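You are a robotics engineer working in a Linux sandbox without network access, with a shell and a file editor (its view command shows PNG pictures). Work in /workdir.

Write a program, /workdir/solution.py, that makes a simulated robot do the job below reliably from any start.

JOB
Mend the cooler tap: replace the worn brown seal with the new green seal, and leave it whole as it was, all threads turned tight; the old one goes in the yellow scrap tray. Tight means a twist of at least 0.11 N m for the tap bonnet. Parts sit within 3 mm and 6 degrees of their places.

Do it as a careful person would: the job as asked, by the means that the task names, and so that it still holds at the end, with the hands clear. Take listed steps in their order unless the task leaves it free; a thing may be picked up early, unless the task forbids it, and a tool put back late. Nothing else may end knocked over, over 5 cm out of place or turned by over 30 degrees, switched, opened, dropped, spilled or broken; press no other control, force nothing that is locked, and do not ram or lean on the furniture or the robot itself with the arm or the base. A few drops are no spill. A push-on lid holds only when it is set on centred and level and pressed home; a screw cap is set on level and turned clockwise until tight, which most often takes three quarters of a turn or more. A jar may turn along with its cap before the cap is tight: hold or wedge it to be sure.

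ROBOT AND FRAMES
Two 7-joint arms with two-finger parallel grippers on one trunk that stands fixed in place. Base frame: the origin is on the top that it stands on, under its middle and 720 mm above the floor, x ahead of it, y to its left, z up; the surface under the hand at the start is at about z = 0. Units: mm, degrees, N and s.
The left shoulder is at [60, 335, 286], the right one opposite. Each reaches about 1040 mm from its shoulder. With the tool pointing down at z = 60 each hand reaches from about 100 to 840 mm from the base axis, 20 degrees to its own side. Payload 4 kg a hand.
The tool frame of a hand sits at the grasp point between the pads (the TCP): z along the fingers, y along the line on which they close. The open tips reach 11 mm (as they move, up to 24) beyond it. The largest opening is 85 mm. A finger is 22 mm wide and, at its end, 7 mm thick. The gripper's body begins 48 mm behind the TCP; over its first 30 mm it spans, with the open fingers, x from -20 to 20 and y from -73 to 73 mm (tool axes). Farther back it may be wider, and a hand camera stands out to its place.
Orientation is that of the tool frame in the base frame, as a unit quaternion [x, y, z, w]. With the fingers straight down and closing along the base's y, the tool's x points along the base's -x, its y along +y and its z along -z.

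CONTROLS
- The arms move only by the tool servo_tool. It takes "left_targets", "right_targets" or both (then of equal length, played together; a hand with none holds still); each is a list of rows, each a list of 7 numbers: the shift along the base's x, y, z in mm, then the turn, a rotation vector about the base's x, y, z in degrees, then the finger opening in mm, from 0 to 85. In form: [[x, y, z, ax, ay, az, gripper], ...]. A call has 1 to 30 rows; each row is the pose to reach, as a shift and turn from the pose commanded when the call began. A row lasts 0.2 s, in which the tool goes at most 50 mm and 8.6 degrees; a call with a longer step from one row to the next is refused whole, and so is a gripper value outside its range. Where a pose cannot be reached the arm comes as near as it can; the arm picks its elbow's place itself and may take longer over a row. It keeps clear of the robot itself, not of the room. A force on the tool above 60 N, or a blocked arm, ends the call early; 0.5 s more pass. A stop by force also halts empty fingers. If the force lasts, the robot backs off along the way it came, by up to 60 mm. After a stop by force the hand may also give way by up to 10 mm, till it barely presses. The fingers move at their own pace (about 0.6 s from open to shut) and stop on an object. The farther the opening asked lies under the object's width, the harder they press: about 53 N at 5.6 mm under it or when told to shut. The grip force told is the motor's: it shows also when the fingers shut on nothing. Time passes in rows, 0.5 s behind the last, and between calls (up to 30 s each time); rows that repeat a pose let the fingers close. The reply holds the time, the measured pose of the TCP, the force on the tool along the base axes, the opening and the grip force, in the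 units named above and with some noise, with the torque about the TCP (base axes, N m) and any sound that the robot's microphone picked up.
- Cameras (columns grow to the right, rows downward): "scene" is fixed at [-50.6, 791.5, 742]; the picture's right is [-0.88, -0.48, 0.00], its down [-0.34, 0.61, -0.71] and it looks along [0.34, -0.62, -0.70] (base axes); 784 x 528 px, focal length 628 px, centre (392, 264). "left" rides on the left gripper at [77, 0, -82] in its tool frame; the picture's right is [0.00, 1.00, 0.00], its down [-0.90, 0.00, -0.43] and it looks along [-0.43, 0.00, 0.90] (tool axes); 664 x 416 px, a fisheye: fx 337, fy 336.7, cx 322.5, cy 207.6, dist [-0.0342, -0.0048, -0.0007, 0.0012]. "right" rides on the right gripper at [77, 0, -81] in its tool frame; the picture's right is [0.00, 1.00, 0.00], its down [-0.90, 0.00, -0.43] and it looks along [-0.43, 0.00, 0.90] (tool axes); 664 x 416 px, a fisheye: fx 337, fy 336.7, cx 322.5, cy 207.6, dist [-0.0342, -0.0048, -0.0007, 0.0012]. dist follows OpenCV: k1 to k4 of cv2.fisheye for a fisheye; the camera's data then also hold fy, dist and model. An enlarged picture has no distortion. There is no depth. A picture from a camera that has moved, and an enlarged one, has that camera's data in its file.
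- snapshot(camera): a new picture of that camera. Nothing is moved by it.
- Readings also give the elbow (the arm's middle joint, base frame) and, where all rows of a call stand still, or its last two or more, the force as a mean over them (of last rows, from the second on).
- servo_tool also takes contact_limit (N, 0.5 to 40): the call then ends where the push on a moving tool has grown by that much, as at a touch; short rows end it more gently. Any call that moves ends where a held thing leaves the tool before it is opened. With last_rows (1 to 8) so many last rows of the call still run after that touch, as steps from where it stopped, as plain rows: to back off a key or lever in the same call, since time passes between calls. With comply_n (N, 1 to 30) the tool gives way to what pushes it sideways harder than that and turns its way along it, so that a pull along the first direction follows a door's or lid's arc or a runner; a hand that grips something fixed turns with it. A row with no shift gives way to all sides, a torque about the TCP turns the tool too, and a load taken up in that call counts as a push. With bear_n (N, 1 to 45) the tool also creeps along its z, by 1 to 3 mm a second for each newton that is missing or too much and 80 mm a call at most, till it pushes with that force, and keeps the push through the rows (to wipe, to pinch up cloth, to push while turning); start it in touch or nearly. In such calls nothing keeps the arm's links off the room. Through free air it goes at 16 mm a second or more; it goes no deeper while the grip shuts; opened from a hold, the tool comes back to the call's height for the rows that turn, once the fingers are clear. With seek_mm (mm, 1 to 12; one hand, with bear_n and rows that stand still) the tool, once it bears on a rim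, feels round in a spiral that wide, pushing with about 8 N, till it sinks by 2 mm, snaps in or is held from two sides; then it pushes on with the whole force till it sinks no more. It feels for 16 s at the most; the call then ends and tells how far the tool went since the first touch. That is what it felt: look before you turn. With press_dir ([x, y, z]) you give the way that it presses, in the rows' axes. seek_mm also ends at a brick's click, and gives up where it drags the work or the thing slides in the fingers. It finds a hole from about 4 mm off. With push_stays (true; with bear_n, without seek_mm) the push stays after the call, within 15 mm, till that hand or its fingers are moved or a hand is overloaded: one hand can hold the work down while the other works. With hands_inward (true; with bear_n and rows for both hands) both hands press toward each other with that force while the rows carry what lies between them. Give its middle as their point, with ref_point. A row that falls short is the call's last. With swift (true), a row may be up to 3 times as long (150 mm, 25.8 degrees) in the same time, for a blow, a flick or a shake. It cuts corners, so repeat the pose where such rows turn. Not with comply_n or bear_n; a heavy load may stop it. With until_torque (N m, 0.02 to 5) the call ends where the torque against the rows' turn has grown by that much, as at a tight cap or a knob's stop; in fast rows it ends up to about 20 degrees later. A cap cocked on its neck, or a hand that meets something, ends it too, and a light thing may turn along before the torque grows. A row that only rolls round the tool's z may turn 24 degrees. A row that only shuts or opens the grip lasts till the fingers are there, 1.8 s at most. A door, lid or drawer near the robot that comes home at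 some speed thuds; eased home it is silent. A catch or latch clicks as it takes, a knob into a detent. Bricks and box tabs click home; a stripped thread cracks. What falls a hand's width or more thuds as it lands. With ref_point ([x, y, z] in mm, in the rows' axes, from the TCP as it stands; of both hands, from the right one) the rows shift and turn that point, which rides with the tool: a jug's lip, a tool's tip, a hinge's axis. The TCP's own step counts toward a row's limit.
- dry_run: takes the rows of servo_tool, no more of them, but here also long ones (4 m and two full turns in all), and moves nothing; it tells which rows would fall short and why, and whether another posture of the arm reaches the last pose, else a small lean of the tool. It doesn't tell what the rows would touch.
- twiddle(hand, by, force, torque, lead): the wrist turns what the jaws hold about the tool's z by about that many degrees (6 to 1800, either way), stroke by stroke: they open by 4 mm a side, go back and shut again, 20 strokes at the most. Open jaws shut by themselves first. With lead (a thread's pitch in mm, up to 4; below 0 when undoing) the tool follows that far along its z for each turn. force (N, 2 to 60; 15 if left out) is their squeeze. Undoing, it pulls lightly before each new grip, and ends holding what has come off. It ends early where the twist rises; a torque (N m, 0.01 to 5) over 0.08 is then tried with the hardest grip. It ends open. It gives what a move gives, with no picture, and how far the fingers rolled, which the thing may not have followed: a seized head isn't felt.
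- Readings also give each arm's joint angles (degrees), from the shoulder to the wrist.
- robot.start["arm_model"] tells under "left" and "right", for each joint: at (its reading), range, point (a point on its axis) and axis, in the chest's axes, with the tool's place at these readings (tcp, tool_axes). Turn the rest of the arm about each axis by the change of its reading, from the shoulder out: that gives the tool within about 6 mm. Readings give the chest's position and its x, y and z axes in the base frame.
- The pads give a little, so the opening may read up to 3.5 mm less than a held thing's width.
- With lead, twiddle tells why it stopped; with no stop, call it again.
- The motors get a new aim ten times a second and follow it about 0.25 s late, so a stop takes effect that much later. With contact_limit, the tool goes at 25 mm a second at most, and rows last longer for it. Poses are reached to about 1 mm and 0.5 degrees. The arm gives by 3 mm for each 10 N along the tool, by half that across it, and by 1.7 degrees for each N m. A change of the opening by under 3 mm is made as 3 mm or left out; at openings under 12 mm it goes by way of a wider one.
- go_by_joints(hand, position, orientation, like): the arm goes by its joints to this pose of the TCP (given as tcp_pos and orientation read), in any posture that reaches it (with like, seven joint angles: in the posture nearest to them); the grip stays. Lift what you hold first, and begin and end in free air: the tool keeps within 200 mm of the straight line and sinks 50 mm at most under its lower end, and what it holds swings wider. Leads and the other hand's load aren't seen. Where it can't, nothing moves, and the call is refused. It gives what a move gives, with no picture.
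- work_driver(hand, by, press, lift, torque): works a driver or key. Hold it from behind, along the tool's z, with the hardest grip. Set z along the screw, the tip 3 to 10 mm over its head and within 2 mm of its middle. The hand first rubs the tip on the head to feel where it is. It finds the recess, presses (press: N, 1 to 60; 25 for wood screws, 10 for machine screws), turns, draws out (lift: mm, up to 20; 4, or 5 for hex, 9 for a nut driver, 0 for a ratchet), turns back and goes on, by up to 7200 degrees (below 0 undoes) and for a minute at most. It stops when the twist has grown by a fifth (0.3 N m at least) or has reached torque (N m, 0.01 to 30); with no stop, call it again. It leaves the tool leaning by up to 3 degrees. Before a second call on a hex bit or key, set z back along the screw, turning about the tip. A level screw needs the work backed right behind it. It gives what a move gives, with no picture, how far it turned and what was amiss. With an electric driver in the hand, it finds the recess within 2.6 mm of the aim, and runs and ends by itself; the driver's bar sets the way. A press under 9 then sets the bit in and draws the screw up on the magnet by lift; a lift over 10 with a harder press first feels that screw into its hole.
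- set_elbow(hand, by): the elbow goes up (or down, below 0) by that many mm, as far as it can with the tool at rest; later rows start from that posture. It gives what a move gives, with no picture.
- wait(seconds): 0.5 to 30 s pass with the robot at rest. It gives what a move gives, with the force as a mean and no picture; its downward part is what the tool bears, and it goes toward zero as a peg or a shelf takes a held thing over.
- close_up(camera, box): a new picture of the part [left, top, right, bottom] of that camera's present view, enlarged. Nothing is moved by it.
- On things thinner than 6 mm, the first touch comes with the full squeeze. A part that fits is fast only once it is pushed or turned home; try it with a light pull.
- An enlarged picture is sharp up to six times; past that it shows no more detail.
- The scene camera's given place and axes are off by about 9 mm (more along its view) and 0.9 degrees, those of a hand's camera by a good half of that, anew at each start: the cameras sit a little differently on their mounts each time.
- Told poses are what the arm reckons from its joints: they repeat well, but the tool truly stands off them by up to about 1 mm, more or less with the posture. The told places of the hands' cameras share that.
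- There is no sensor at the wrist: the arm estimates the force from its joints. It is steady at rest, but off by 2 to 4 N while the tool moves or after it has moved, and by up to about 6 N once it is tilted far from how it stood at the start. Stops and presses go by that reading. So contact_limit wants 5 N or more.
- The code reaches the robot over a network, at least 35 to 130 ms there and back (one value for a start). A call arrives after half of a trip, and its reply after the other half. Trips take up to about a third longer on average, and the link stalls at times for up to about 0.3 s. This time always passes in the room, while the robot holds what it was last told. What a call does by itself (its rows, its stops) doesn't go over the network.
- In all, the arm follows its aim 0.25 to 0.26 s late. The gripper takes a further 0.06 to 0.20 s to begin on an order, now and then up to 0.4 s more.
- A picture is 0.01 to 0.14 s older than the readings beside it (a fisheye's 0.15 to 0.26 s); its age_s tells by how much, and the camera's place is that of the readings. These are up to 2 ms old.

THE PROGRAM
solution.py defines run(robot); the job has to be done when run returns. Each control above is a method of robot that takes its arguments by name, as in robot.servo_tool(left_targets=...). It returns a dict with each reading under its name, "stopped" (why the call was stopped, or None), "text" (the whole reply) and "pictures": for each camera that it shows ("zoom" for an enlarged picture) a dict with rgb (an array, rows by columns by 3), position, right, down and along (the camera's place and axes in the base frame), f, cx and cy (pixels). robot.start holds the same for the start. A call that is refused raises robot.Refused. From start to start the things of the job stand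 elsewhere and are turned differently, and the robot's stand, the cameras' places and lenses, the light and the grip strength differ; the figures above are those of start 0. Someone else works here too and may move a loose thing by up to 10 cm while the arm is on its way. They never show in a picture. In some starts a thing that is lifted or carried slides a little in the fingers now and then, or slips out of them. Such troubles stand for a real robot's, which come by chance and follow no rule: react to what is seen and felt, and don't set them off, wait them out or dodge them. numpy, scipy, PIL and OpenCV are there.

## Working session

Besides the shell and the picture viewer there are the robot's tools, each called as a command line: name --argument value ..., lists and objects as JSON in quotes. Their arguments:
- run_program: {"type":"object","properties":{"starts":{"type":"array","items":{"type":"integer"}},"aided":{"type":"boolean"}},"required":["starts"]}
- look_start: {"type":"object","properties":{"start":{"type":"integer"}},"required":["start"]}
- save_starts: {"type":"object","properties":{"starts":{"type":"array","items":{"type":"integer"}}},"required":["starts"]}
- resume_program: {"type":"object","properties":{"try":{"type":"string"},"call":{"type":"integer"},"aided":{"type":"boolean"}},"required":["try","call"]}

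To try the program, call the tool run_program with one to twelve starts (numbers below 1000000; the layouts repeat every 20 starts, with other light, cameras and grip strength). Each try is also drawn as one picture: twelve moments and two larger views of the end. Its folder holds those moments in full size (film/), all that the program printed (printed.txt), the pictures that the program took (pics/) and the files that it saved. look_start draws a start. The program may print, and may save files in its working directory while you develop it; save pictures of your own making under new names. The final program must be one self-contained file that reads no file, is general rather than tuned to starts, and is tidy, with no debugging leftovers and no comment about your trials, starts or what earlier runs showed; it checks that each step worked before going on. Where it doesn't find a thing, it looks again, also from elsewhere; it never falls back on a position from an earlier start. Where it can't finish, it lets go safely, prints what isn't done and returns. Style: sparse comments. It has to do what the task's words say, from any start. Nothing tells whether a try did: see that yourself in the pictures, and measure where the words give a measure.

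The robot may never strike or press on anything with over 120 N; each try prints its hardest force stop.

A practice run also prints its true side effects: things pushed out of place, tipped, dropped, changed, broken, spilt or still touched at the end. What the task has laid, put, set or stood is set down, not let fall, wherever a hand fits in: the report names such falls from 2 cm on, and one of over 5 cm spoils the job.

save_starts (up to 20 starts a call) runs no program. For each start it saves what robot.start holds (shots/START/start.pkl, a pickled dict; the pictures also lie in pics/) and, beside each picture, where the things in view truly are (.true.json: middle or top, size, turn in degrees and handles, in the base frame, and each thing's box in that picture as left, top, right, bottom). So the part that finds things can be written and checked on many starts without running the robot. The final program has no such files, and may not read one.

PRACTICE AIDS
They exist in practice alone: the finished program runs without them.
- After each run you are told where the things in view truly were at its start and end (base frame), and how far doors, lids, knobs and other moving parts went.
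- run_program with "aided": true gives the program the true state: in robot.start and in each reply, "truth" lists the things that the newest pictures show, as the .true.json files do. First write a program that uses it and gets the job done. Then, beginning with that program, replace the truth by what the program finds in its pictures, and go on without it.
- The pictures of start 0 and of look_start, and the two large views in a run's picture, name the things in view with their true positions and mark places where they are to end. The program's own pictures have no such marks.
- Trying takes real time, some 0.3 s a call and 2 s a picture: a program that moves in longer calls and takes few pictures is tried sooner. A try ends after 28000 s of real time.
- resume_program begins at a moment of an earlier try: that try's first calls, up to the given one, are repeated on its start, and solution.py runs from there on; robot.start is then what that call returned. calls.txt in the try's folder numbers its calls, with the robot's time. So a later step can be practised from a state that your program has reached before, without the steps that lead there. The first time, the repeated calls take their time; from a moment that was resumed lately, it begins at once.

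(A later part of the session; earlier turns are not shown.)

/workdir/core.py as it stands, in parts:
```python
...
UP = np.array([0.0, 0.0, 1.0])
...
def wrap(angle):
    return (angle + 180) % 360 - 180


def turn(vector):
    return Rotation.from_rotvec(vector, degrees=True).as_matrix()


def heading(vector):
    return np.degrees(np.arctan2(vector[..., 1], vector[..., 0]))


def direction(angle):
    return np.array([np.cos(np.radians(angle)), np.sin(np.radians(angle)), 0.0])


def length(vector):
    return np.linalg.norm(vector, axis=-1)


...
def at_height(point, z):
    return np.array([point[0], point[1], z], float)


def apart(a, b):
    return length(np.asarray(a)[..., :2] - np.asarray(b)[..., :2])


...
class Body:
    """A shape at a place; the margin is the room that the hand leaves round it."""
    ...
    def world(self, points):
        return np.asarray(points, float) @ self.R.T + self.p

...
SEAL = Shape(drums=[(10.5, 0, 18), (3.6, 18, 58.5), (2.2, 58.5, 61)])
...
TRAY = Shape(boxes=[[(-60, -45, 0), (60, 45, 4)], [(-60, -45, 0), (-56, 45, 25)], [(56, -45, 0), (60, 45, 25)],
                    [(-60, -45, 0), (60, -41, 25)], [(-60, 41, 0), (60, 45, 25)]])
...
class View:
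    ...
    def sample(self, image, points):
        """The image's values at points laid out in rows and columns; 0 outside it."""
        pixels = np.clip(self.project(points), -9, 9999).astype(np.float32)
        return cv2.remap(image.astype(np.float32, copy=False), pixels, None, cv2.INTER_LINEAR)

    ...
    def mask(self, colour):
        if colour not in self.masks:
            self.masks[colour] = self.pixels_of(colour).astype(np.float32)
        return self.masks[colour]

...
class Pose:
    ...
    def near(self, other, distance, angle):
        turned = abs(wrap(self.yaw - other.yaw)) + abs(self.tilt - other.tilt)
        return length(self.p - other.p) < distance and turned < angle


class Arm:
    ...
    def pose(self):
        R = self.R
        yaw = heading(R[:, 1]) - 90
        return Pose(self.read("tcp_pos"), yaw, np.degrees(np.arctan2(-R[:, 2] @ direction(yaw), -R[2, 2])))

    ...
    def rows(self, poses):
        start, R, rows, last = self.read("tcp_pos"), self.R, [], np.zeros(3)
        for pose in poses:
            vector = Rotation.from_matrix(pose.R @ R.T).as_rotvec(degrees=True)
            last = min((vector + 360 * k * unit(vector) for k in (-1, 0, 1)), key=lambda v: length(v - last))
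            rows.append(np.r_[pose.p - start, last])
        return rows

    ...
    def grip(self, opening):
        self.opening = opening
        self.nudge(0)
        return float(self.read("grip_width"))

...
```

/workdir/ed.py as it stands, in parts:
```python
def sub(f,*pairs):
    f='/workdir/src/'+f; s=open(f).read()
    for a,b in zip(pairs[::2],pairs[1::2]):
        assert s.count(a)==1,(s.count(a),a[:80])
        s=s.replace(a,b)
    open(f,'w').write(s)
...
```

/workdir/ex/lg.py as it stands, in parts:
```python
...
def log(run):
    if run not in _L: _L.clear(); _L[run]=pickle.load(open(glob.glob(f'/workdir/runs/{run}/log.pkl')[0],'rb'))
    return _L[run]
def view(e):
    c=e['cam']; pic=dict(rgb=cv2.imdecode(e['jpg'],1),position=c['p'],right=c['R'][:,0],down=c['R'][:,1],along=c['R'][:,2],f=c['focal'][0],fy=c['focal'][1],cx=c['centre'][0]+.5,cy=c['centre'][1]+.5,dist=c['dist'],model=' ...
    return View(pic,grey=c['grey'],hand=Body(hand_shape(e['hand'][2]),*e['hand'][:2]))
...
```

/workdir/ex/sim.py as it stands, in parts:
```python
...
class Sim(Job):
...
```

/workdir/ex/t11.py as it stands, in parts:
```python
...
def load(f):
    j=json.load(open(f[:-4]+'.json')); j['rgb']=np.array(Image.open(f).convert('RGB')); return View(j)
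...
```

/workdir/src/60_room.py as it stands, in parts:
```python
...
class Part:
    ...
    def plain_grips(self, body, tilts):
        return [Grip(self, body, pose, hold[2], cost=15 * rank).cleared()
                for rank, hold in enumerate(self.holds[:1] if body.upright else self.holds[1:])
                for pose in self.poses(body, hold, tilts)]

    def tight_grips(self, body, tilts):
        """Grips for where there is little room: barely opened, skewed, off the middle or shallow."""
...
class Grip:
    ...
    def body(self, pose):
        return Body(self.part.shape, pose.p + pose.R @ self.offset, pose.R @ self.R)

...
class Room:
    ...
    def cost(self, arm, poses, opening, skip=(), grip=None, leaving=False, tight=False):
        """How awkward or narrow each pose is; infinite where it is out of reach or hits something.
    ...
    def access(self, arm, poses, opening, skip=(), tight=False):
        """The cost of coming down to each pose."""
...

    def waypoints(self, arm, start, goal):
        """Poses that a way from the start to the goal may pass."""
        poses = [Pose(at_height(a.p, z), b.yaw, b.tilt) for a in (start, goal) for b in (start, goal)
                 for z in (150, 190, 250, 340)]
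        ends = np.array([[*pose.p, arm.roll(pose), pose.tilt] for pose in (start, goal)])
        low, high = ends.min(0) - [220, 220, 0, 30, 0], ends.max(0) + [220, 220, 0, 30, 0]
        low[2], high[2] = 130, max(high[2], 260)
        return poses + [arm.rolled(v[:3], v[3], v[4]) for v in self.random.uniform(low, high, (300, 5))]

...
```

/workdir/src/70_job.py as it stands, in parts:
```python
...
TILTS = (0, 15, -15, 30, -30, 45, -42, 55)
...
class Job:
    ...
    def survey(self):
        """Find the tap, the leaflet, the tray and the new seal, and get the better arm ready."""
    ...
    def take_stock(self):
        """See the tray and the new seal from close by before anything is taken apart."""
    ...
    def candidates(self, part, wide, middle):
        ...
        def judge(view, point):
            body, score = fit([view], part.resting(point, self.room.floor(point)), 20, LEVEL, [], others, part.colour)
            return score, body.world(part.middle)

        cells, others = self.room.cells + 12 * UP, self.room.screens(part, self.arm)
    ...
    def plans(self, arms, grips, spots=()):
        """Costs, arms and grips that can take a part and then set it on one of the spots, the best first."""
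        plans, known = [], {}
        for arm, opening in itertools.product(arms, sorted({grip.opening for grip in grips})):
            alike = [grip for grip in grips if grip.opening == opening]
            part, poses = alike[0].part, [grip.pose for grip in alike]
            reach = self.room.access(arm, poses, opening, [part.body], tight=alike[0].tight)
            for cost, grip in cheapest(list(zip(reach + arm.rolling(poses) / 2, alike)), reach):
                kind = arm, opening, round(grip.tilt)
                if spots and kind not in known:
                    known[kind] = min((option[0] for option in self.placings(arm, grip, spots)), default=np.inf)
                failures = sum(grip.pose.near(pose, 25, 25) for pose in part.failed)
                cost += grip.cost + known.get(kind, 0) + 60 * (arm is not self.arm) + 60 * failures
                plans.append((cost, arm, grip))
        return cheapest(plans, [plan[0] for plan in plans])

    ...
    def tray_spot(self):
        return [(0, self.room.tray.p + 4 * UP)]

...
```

```bash
cd /workdir; awk '/\[  418 #252\]/,/\[  998 #638\] search/' runs/048_start56/printed.txt | awk '{ if ($0 ~ /err \[ *-?[0-9]\.[0-9]* +-?[0-9]\.[0-9]* /  || $0 ~ /inspect/) print }' | cut -c1-170 | tail -40; cat > ex/t22.py <<'E'
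from lg import *
import json
for d in sorted(glob.glob('/workdir/runs/04[678]_*'))+sorted(glob.glob('/workdir/runs/03[012]_*')):
    run=d.split('/')[-1]; n=int(run.split('start')[1])%20
    L=log(run); T=None
    for f in glob.glob(f'/workdir/shots/{n}/pics/*.true.json'):
        t=json.load(open(f)); t=t if isinstance(t,list) else t.get('things',t)
        for x in t:
            if x['name']=='cooler tap leaflet' and 'centre' in x: T=x
    o=[o for e in L for o in e['others'] if o[0]=='SHEET_PROP']
    if not o or not T: print(run,n,'-'); continue
    _,p,R=o[0]; c=p+R@[-96,0,0]
    print(run,n,((np.array(T['centre'])-c)@R)[:2].round(),round(wrap(2*(heading(R[:,1])-T['yaw']))/2))
E
cd ex; python3 t22.py; python3 lg.py 048_start56:60,56,62,137
```

```text
[  420 #256] fit judge SPRING 1 19 p [219.3  61.4   0. ] yaw 0.0 tilt 0 score 0.21 err [-1.7  2.4  5. ] 164.0 90 cpu 0.2 log 60
[  445 #278] fit inspect SPRING 3 19 p [ 33.9 -60.2   0. ] yaw -10.7 tilt 0 score 0.0 err [-187.1 -119.2    5. ] 164.0 90 cpu 0.6 log 81
[  445 #278] fit inspect SPRING 3 140 p [-28.7 -59.    9. ] yaw -27.3 tilt 52 score 0.0 err [-241.  -122.     9.3] 164.0 90 cpu 6.3 log 82
[  477 #304] fit inspect SPRING 3 19 p [305.3  -3.7  11.5] yaw 94.9 tilt 90 score 0.09 err [ 83.3 -50.7   4.5] 164.0 90 cpu 2.5 log 110
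[  477 #304] fit inspect SPRING 3 140 p [304.2  10.4   4.8] yaw 17.3 tilt 91 score 0.16 err [ 83.4 -60.6  -2.5] 164.0 90 cpu 13.7 log 111
[  521 #330] fit inspect SPRING 3 19 p [401.1 -13.3  11.5] yaw 90.4 tilt 90 score 0.04 err [180.1 -60.3   4.5] 164.0 90 cpu 2.4 log 134
[  521 #330] fit inspect SPRING 3 140 p [401.4 -14.1   3.4] yaw 39.6 tilt 83 score 0.09 err [180.3 -61.2  -2.2] 164.0 90 cpu 12.3 log 135
[  540 #334] fit judge SPRING 1 19 p [231.2  59.2   7.5] yaw 170.0 tilt 90 score 0.18 err [-1.6  2.3  0.5] 164.0 90 cpu 0.3 log 137
[  565 #356] fit inspect SPRING 3 19 p [287.9 216.1   7.5] yaw 64.7 tilt 90 score 0.13 err [ 72.  168.    0.5] 164.0 90 cpu 2.6 log 160
[  565 #356] fit inspect SPRING 3 140 p [299.2 228.9  26.1] yaw 105.4 tilt 15 score 0.17 err [ 78.5 173.   30.7] 164.0 90 cpu 14.2 log 161
[  589 #360] fit judge SPRING 1 19 p [238.1  60.3   7.5] yaw 170.0 tilt 90 score 0.19 err [5.2 3.4 0.5] 164.0 90 cpu 0.3 log 167
[  613 #384] fit inspect SPRING 3 19 p [179.7 -65.4   7.5] yaw 26.5 tilt 90 score 0.1 err [ -30.6 -119.     0.5] 164.0 90 cpu 1.9 log 188
[  613 #384] fit inspect SPRING 3 140 p [185.4 -58.    4.4] yaw 0.6 tilt 8 score 0.15 err [ -35.1 -115.4    9.3] 164.0 90 cpu 8.6 log 189
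[  629 #389] fit judge SPRING 1 19 p [219.   60.2   0. ] yaw 0.0 tilt 0 score 0.26 err [-2.   1.2  5. ] 164.0 90 cpu 0.3 log 190
[  639 #399] fit judge SPRING 1 19 p [233.9  60.4   7.5] yaw 160.0 tilt 90 score 0.19 err [1.6 5.5 0.5] 164.0 90 cpu 0.2 log 214
[  659 #420] fit inspect SPRING 3 19 p [333.6 -93.    4. ] yaw 3.5 tilt 0 score 0.08 err [ 112.6 -152.     9. ] 164.0 90 cpu 2.3 log 237
[  659 #420] fit inspect SPRING 3 140 p [323.  -97.9   5.6] yaw 42.3 tilt 28 score 0.18 err [ 107.  -154.4    9.2] 164.0 90 cpu 15.6 log 238
[  712 #447] fit inspect SPRING 3 19 p [516.3 129.    7.5] yaw 68.5 tilt 90 score 0.11 err [299.7  81.2   0.5] 164.0 90 cpu 2.3 log 267
[  712 #447] fit inspect SPRING 3 140 p [531.  135.8   3.5] yaw 0.0 tilt 0 score 0.0 err [310.   76.8   8.5] 164.0 90 cpu 6.4 log 268
[  748 #473] fit inspect SPRING 3 19 p [ 351.2 -113.1   11.5] yaw 86.8 tilt 90 score 0.09 err [ 130.9 -160.1    4.5] 164.0 90 cpu 2.4 log 286
[  748 #473] fit inspect SPRING 3 140 p [359.3 -98.7   3.6] yaw 40.2 tilt 28 score 0.17 err [ 142.9 -154.4    7.2] 164.0 90 cpu 15.6 log 287
[  804 #501] fit inspect SPRING 3 19 p [ 76.6 -19.    7.5] yaw 163.6 tilt 90 score 0.01 err [-155.9  -74.7    0.5] 164.0 90 cpu 1.8 log 310
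[  804 #501] fit inspect SPRING 3 140 p [ 48.4 -27.9   3.5] yaw 0.0 tilt 0 score 0.0 err [-172.6  -86.9    8.5] 164.0 90 cpu 3.7 log 311
[  835 #526] fit inspect SPRING 3 19 p [266.7 231.9   7.5] yaw 159.6 tilt 90 score 0.08 err [ 34.4 177.1   0.5] 164.0 90 cpu 2.0 log 326
[  835 #526] fit inspect SPRING 3 140 p [284.6 227.4  21.6] yaw 27.6 tilt 44 score 0.13 err [ 70.8 172.7  23.2] 164.0 90 cpu 10.6 log 327
[  890 #563] fit inspect SPRING 3 19 p [392.9 182.1   7.5] yaw 77.6 tilt 90 score 0.01 err [174.5 134.8   0.5] 164.0 90 cpu 2.2 log 369
[  890 #563] fit inspect SPRING 3 140 p [375.7 193.8   3.5] yaw 0.0 tilt 0 score 0.0 err [154.7 134.8   8.5] 164.0 90 cpu 7.9 log 370
[  965 #612] fit inspect SPRING 3 19 p [594.   99.2   7.5] yaw 68.4 tilt 90 score 0.11 err [377.4  51.4   0.5] 164.0 90 cpu 2.1 log 422
[  965 #612] fit inspect SPRING 3 140 p [582.3 116.2   3.5] yaw 0.0 tilt 0 score 0.0 err [361.3  57.2   8.5] 164.0 90 cpu 6.3 log 423
[  977 #622] fit judge SPRING 1 19 p [215.   48.9   7.5] yaw 70.0 tilt 90 score 0.41 err [-1.9  1.2  0.5] 164.0 90 cpu 0.3 log 444
[  998 #638] fit inspect SPRING 3 19 p [217.   47.9   7.5] yaw 73.1 tilt 90 score 0.31 err [-0.5  0.3  0.5] 164.0 90 cpu 2.3 log 445
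[  998 #638] fit inspect SPRING 3 140 p [223.6  70.9   6.9] yaw 163.0 tilt 90 score 0.32 err [-0.6  0.3 -0.2] 164.0 90 cpu 15.6 log 446
046_start251 11 [-3.  5.] 0
046_start252 12 [ 3. -5.] -1
046_start258 18 [-3.  3.] 0
046_start262 2 [-4. -2.] 0
046_start263 3 [-1. -3.] -1
046_start271 11 [ 4. -3.] -1
047_start252 12 [ 2. -5.] -1
047_start253 13 [9. 3.] 0
047_start256 16 [ 3. -2.] -1
047_start258 18 [-3.  3.] 0
047_start262 2 [-6.  1.] 0
047_start263 3 [-1. -3.] -1
048_start42 2 [0. 6.] 0
048_start43 3 [ 3. -3.] -1
048_start51 11 [-2. -3.] -1
048_start52 12 [-1. -2.] 0
048_start53 13 [-3.  3.] 0
048_start56 16 [ 1. -3.] 0
048_start58 18 [-2.  2.] 2
048_start62 2 [2. 2.] 0
048_start63 3 [-4.  3.] 0
048_start71 11 [-3.  3.] 1
048_start72 12 [-2. -3.] -1
048_start78 18 [ 2. -3.] -1
030_start40 0 [ 2. -4.] 1
030_start42 2 [-6. 10.] 0
030_start50 10 [ 7. -2.] 0
030_start52 12 [-0. -2.] 0
030_start53 13 [-3.  3.] 0
030_start54 14 [123. -29.] -42
030_start58 18 [ 5. -0.] 1
030_start59 19 [-5. -2.] -1
030_start60 0 [ 4. -2.] 0
030_start61 1 [ 3. -1.] -1
030_start62 2 [2. 2.] 0
030_start63 3 [-3.  0.] 0
031_start64 4 [2. 1.] 0
031_start65 5 [2. 0.] 1
031_start66 6 [ 4. -2.] 0
031_start67 7 [ 0. -4.] -1
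031_start68 8 [ 5. -4.] 0
031_start69 9 [-5. -2.] -1
031_start70 10 [ 7. -4.] 0
031_start71 11 [-3.  3.] 1
031_start72 12 [-2. -3.] -1
031_start73 13 [ 5. -4.] -1
031_start74 14 [-1. -6.] 1
031_start77 17 [-1. -0.] 1
032_start64 4 [2. 2.] 0
032_start68 8 [ 4. -3.] 0
032_start69 9 [-6. -1.] -1
032_start70 10 [ 7. -6.] 0
032_start74 14 [-1. -6.] 1
032_start75 15 [-2. -5.] -1
032_start76 16 [-6.  3.] 1
032_start78 18 [ 0. -3.] 0
032_start79 19 [-4. -6.] -1
032_start80 0 [0. 6.] 0
032_start81 1 [-1. -3.] 0
032_start82 2 [5. 2.] 0
```

View /workdir/m0.png

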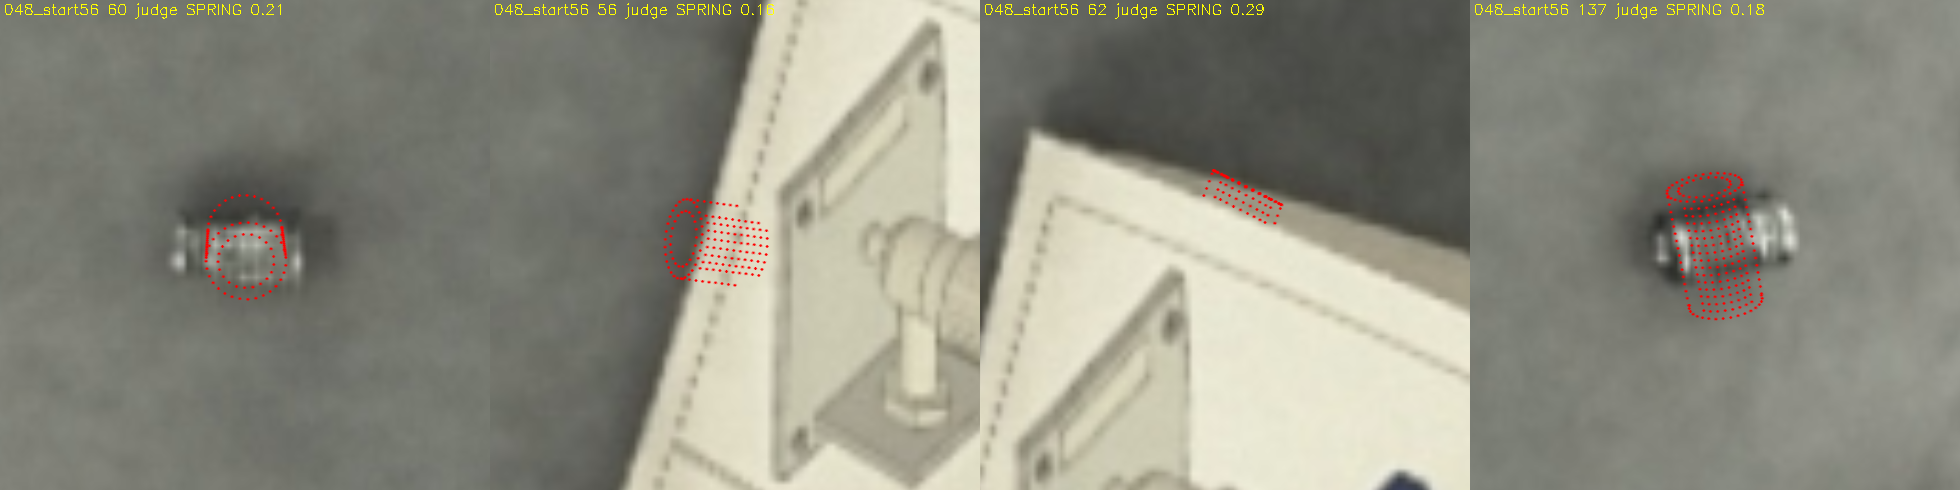

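```bash
cd /workdir; cat > ex/t23.py <<'E'
from lg import *
from multiprocessing import Pool
def one(d):
    run=d.split('/')[-1]; L=log(run); groups=[]; out=[]; prev=None; first=True
    for e in L:
        if e['fn']!='judge':
            if e['fn'] in('track','on_axis','measure_axis'): first=True
            continue
        if e['cam']['dist'] is None: continue
        key=tuple(e['cam']['p'])
        if key!=prev: groups.append((first,[])); first=False; prev=key
        groups[-1][1].append(e)
    for first,g in groups:
        t=g[0]['truth']
        if not t: continue
        v=view(g[0]); table=v.mask('table'); rows=[]
        for e in g:
            b=Body(getattr(core,e['shape']),*e['body']); h=b.shape.hull; c=b.world((h.min(0)+h.max(0))/2)
            r=length(h-(h.min(0)+h.max(0))/2).max()+14
            ring=at_height(c,0)+r*np.array([direction(a) for a in range(0,360,10)])
            rows.append((apart(c,t['centre'])<(14 if e['shape']=='SPRING' else 35),e['score'],v.sample(table,ring[None]).mean(),apart(c,e['hand'][0])))
        out.append((run,g[0]['shape'],first,np.array(rows,float)))
    return out
if __name__=='__main__':
    R=[x for o in Pool(2).map(one,sorted(glob.glob('/workdir/runs/048_*')+glob.glob('/workdir/runs/03[12]_*'))) for x in o]
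    pickle.dump(R,open('/tmp/rank.pkl','wb'))
E
cd ex; timeout 550 python3 t23.py; cat > t24.py <<'E'
import pickle,numpy as np
R=pickle.load(open('/tmp/rank.pkl','rb'))
for shape in ('SPRING','SEAL','BONNET','PADDLE'):
    G=[(f,r) for _,s,f,r in R if s==shape and r[:,0].any()]
    print(shape,len(G),'of',sum(s==shape for _,s,_,_ in R),'true ring',np.round(np.percentile(np.concatenate([r[r[:,0]>0,2] for _,r in G]),[10,50,90]),2))
    for b,pw,k in ((0,1,1e9),(.1,3,1e9),(.2,3,1e9),(.2,6,1e9),(.3,6,1e9),(0,1,1500),(.2,6,3000),(.2,6,1500)):
        ranks=[]
        for f,r in G:
            s=r[:,1]+b*r[:,2]**pw-f*r[:,3]/k
            ranks.append(int((s[r[:,0]==0]>s[r[:,0]>0].max()).sum()))
        ranks=np.array(ranks); print('  ',b,pw,k,'top1',(ranks==0).sum(),'top3',(ranks<3).sum(),'top6',(ranks<6).sum())
E
python3 t24.py
```

```text
SPRING 40 of 100 true ring [0.68 0.98 1.  ]
   0 1 1000000000.0 top1 17 top3 20 top6 27
   0.1 3 1000000000.0 top1 22 top3 29 top6 36
   0.2 3 1000000000.0 top1 32 top3 35 top6 37
   0.2 6 1000000000.0 top1 31 top3 34 top6 36
   0.3 6 1000000000.0 top1 33 top3 35 top6 38
   0 1 1500 top1 20 top3 27 top6 31
   0.2 6 3000 top1 32 top3 35 top6 36
   0.2 6 1500 top1 31 top3 34 top6 36
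SEAL 57 of 57 true ring [0.  0.8 1. ]
   0 1 1000000000.0 top1 57 top3 57 top6 57
   0.1 3 1000000000.0 top1 57 top3 57 top6 57
   0.2 3 1000000000.0 top1 57 top3 57 top6 57
   0.2 6 1000000000.0 top1 57 top3 57 top6 57
   0.3 6 1000000000.0 top1 57 top3 57 top6 57
   0 1 1500 top1 57 top3 57 top6 57
   0.2 6 3000 top1 57 top3 57 top6 57
   0.2 6 1500 top1 57 top3 57 top6 57
BONNET 25 of 39 true ring [0.21 0.66 1.  ]
   0 1 1000000000.0 top1 19 top3 20 top6 21
   0.1 3 1000000000.0 top1 19 top3 20 top6 21
   0.2 3 1000000000.0 top1 19 top3 21 top6 22
   0.2 6 1000000000.0 top1 19 top3 20 top6 21
   0.3 6 1000000000.0 top1 19 top3 20 top6 21
   0 1 1500 top1 19 top3 20 top6 21
   0.2 6 3000 top1 19 top3 20 top6 21
   0.2 6 1500 top1 19 top3 20 top6 21
PADDLE 57 of 58 true ring [0.68 0.93 1.  ]
   0 1 1000000000.0 top1 57 top3 57 top6 57
   0.1 3 1000000000.0 top1 57 top3 57 top6 57
   0.2 3 1000000000.0 top1 57 top3 57 top6 57
   0.2 6 1000000000.0 top1 57 top3 57 top6 57
   0.3 6 1000000000.0 top1 57 top3 57 top6 57
   0 1 1500 top1 57 top3 57 top6 57
   0.2 6 3000 top1 57 top3 57 top6 57
   0.2 6 1500 top1 57 top3 57 top6 57
```

```bash
cd /workdir; sed -n 1,100p src/30_view.py
```

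```text
# ---------------------------------------------------------------- pictures

HUES = {"blue": (200, 245, 0.4, 1), "green": (105, 170, 0.35, 1), "yellow": (34, 60, 0.65, 1),
        "brown": (18, 38, 0.33, 0.64)}


def blur(image, sigma):
    return cv2.GaussianBlur(image, (0, 0), sigma)


class View:
    """One picture with its camera; the mount is a correction (shift, turn) of the told place."""

    def __init__(self, picture, mount=np.zeros(6), grey=None, hand=None):
        self.rgb = picture["rgb"].astype(np.float32) + 3
        self.told_p = np.array(picture["position"], float)
        axes = np.array([picture["right"], picture["down"], picture["along"]], float)
        self.told_R = Rotation.from_matrix(axes.T).as_matrix()
        self.focal = np.array([picture["f"], picture.get("fy", picture["f"])], float)
        self.centre = np.array([picture["cx"], picture["cy"]], float) - 0.5
        self.dist = picture["dist"] if picture.get("model") == "fisheye" else None
        self.size = np.array(self.rgb.shape[1::-1])
        self.hand = hand
        self.fields, self.masks = {}, {}
        self.mount(mount)
        self.grey = self.table_colour() if grey is None else grey

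    def mount(self, mount):
        self.p = self.told_p + self.told_R @ mount[:3]
        self.R = self.told_R @ turn(mount[3:])

    def stretch(self, angle):
        return 1 + angle ** 2 * np.polyval(self.dist[::-1], angle ** 2)

    def project(self, points):
        v = (points - self.p) @ self.R
        if self.dist is None:
            return v[..., :2] / np.maximum(v[..., 2:], 1e-3) * self.focal + self.centre
        radial = np.hypot(v[..., 0], v[..., 1]) + 1e-9
        angle = np.minimum(np.arctan2(radial, v[..., 2]), 1.5)
        return v[..., :2] * (angle * self.stretch(angle) / radial)[..., None] * self.focal + self.centre

    def hit(self, pixels, z=0.0):
        """Where the pixels' rays meet the level z."""
        m = (pixels - self.centre) / self.focal
        if self.dist is not None:
            angle = radial = length(m) + 1e-9
            for _ in range(6):
                angle = radial / self.stretch(angle)
            m = m * (np.tan(angle) / radial)[..., None]
        ray = np.concatenate([m, np.ones_like(m[..., :1])], -1) @ self.R.T
        return self.p + ray * ((z - self.p[2]) / np.minimum(ray[..., 2], -1e-3))[..., None]

    def shows(self, points, others=()):
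        """Which points are in the picture and hidden neither by the hand nor by the other bodies."""
        pixels = self.project(points)
        seen = ((pixels > 1) & (pixels < self.size - 2)).all(-1)
        for other in others:
            seen &= ~other.hides(points, self.p)
        return seen if self.hand is None else seen & ~self.hand.hides(points, self.p, -1.0)

    def sample(self, image, points):
        """The image's values at points laid out in rows and columns; 0 outside it."""
        pixels = np.clip(self.project(points), -9, 9999).astype(np.float32)
        return cv2.remap(image.astype(np.float32, copy=False), pixels, None, cv2.INTER_LINEAR)

    def table_colour(self):
        """The common grey on the level of the table that is darker than the wall and the arms."""
        points = grid(np.arange(0, 700, 6), np.arange(-600, 600, 6), [0])[:, :, 0]
        colours = self.sample(cv2.blur(self.rgb, (3, 3)), points)[self.shows(points)]
        colours = colours[(colours.min(1) > 0.6 * colours.max(1)) & (colours.min(1) > 20)]
        if len(colours) < 50:
            return np.full(3, 100, np.float32)
        level = np.log(colours.mean(1))
        steps = np.arange(4.1, 5.2, 0.05)
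        peak = steps[np.argmax([(np.abs(level - step) < 0.15).sum() * np.exp(-1.3 * step) for step in steps])]
        return np.median(colours[np.argsort(np.abs(level - peak))[:len(level) // 5]], 0)

    def hsv(self):
        return cv2.split(cv2.cvtColor(blur(self.rgb, 0.8) / self.grey, cv2.COLOR_RGB2HSV))

    def mask(self, colour):
        if colour not in self.masks:
            self.masks[colour] = self.pixels_of(colour).astype(np.float32)
        return self.masks[colour]

    def pixels_of(self, colour):
        hue, saturation, value = self.hsv
        if colour == "white":
            return (saturation < 0.3) & (value > 1.45)
        if colour == "cream":
            return (saturation < 0.3) & (value > 1.25)
        if colour == "steel":
            scale = self.focal[0] * max(-self.R[2, 2], 0.3) / self.p[2]
            fine, coarse = (blur(np.log(self.rgb.mean(2) + 8), k * max(scale, 1.7)) for k in (0.25, 0.8))
            striped = (np.abs(fine - coarse) > 0.03).astype(np.float32)
            return (blur(striped, 2.5 * scale) > 0.5) & (blur(saturation, scale) < 0.2)
        if colour == "table":
            level = blur(np.log(value), 0.8)
```

```bash
cd /workdir; cat > /tmp/e1.py <<'E'
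from ed import *
sub('30_view.py',
'''    def table_colour(self):
''','''    def bare_round(self, body):
        """What share of a ring round the body is bare table."""
        hull = body.world(body.shape.hull)
        middle = hull.mean(0)
        ring = np.array([[direction(a) for a in range(0, 360, 10)]]) * (length(hull - middle).max() + 14)
        return self.sample(self.mask("table"), at_height(middle, 0) + ring).mean()

    def table_colour(self):
''')
sub('70_job.py',
'''            return score, body.world(part.middle)
''','''            return score + 0.2 * wide.bare_round(body) ** 3, body.world(part.middle)
''',
'''            part, poses = alike[0].part, [grip.pose for grip in alike]
            reach = self.room.access(arm, poses, opening, [part.body], tight=alike[0].tight)
''','''            part, poses = alike[0].part, [grip.pose for grip in alike]
            reach = self.room.grasping(arm, alike)
''',
'''        if not grip.pose.near(old, 2, 3) \\
                and self.room.access(self.arm, [grip.pose], grip.opening, [body], tight=grip.tight)[0] == np.inf:
''','''        if not grip.pose.near(old, 2, 3) and self.room.grasping(self.arm, [grip])[0] == np.inf:
''',
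'''        for arm, opening in itertools.product(arms, sorted({grip.opening for grip in grips})):
            alike = [grip for grip in grips if grip.opening == opening]
''','''        for arm, width in itertools.product(arms, sorted({grip.width for grip in grips})):
            alike = [grip for grip in grips if grip.width == width]
''','''                kind = arm, opening, round(grip.tilt)
''','''                kind = arm, width, round(grip.tilt)
''')
sub('60_room.py',
'''    def waypoints(self, arm, start, goal):
''','''    def grasping(self, arm, grips):
        """The cost of each of like grips; infinite also where the fingers would shut on something else."""
        like, poses = grips[0], [grip.pose for grip in grips]
        costs = self.access(arm, poses, like.opening, [like.part.body], like.tight)
        good = np.flatnonzero(np.isfinite(costs))
        shut = self.cost(arm, [poses[i] for i in good], like.width + 2, [like.part.body], tight=True)
        costs[good[np.isinf(shut)]] = np.inf
        return costs

    def waypoints(self, arm, start, goal):
''')
E
PYTHONPATH=. python3 /tmp/e1.py; python3 build.py final; sed -n '/def plans/,/return cheapest(plans/p' src/70_job.py; cat > ex/t25.py <<'E'
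from sim import *
# the seal against the tray's wall, as in 048_start58
j=Sim(18)
with contextlib.redirect_stdout(io.StringIO()):
    j.survey(); j.take_stock()
j.room.tray=Body(TRAY,[572.1,-39.9,0],turn(-2.6*UP)); part=j.old_seal; part.on_tap=False
for y in (-69.3,-66,-62,-55,-45):
    part.body=Body(SEAL,[554.6,y,14.5],turn(6*UP)@turn([0,90,0]))
    for name,g in(('plain',part.plain_grips(part.body,TILTS)),('tight',part.tight_grips(part.body,TILTS))):
        P=j.plans(j.free_arms,g,j.tray_spot())
        print(y,name,len(P),[(round(c),x.width,x.pose.p.round(),x.pose.tilt) for c,a,x in P[:2]])
E
cd ex; python3 t25.py; timeout 500 python3 drops.py 8 7 0 1 2 5 7 10 > /tmp/drops.txt; grep -c " ok " /tmp/drops.txt; wc -l < /tmp/drops.txt; grep -v " ok " /tmp/drops.txt
```

```text
    def plans(self, arms, grips, spots=()):
        """Costs, arms and grips that can take a part and then set it on one of the spots, the best first."""
        plans, known = [], {}
        for arm, width in itertools.product(arms, sorted({grip.width for grip in grips})):
            alike = [grip for grip in grips if grip.width == width]
            part, poses = alike[0].part, [grip.pose for grip in alike]
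            reach = self.room.grasping(arm, alike)
            for cost, grip in cheapest(list(zip(reach + arm.rolling(poses) / 2, alike)), reach):
                kind = arm, width, round(grip.tilt)
                if spots and kind not in known:
                    known[kind] = min((option[0] for option in self.placings(arm, grip, spots)), default=np.inf)
                failures = sum(grip.pose.near(pose, 25, 25) for pose in part.failed)
                cost += grip.cost + known.get(kind, 0) + 60 * (arm is not self.arm) + 60 * failures
                plans.append((cost, arm, grip))
        return cheapest(plans, [plan[0] for plan in plans])
-69.3 plain 0 []
-69.3 tight 2 [(143, 6, array([602., -61.,  39.]), -15), (143, 6, array([602., -61.,  39.]), -15)]
-66 plain 0 []
-66 tight 44 [(81, 6, array([598., -59.,  31.]), 0), (81, 6, array([598., -59.,  31.]), 0)]
-62 plain 0 []
-62 tight 220 [(66, 6, array([592., -58.,  31.]), 0), (66, 6, array([592., -58.,  31.]), 0)]
-55 plain 3 [(97, 6, array([592., -51.,  31.]), 0), (117, 6, array([588., -52.,  31.]), 15)]
-55 tight 276 [(64, 6, array([592., -51.,  31.]), 0), (64, 6, array([592., -51.,  31.]), 0)]
-45 plain 4 [(95, 6, array([592., -41.,  31.]), 0), (102, 20.5, array([569., -44.,  31.]), -15)]
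-45 tight 378 [(62, 20.5, array([565., -44.,  31.]), 0), (64, 6, array([592., -41.,  31.]), 0)]
47
48
10 spring [ 211. -254.] [77. 54.] 0.0 30 FAIL the spring could not be righted ['l0', 0, 'l-15', -15, 'l0', 0, 'l0', 0, 'l0', 0, 'l0', 0, 'l0', 0] 36
```

```bash
cd /workdir; cp core.py /tmp/core_new.py; cp final_044.py core.py; cd ex; timeout 280 python3 drops.py 8 7 10 | cut -c1-200; cp /tmp/core_new.py ../core.py; echo; timeout 280 python3 drops.py 8 7 10 | cut -c1-200
```

```text
10 spring [ 211. -254.] [77. 54.] 0.0 30 FAIL the spring could not be righted ['l0', 0, 'l-15', -15, 'l0', 0, 'l0', 0, 'l0', 0, 'l0', 0, 'l0', 0] 36
10 bonnet [275.  83.] [  13. -283.] -1.0 -90 ok ['r-44', 46, 'r0', 0, 'r46', -44, 'l0'] 12
10 worn seal [ 381. -263.] [-93.  63.] 0.0 0 ok ['l0', 0] 1
10 bonnet [ 239. -212.] [49. 12.] 0.0 -60 ok ['l0', 0, 'r46', -44, 'l0'] 6
10 paddle [ 229. -380.] [ 59. 180.] 1.0 0 ok ['r-15', -15, 'l0'] 2
10 bonnet [310. -77.] [ -22. -123.] 0.0 -80 ok ['l0', 0, 'r46', -44, 'l0'] 7
10 worn seal [ 211. -218.] [77. 18.] -0.2 60 ok ['l0', 0, 'l0', 0] 5
10 paddle [ 303. -296.] [-15.  96.] 0.0 -130 ok ['l0', 0, 'l-44', 46, 'l0'] 6

10 spring [ 211. -254.] [77. 54.] 0.0 30 FAIL the spring could not be righted ['l0', 0, 'l-15', -15, 'l0', 0, 'l0', 0, 'l0', 0, 'l0', 0, 'l0', 0] 34
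10 bonnet [275.  83.] [  13. -283.] -1.0 -90 ok ['r-44', 46, 'r0', 0, 'r46', -44, 'l0'] 12
10 worn seal [ 381. -263.] [-93.  63.] 0.0 0 ok ['l0', 0] 1
10 bonnet [ 239. -212.] [49. 12.] 0.0 -60 ok ['l0', 0, 'r46', -44, 'l0'] 6
10 paddle [ 229. -380.] [ 59. 180.] 1.0 0 ok ['r-15', -15, 'l0'] 2
10 bonnet [310. -77.] [ -22. -123.] 0.0 -80 ok ['l0', 0, 'r46', -44, 'l0'] 8
10 worn seal [ 211. -218.] [77. 18.] -0.2 60 ok ['l0', 0, 'l0', 0] 5
10 paddle [ 303. -296.] [-15.  96.] 0.0 -130 ok ['l0', 0, 'l-44', 46, 'l0'] 6
```

```bash
cd /workdir && ls && wc -l solution.py && awk 'length>120' solution.py | wc -l
```

```text
__pycache__
build.py
core.py
ed.py
ex
final_027.py
final_033.py
final_036.py
final_038.py
final_044.py
m0.png
m1.png
mont.py
pics
runs
sh.sh
shots
solution.py
src
src_014
src_017
src_018
src_026
src_029
src_030
src_031
src_032
src_033
src_036
src_038
src_044
start0
summ.py
2007 solution.py
0
```

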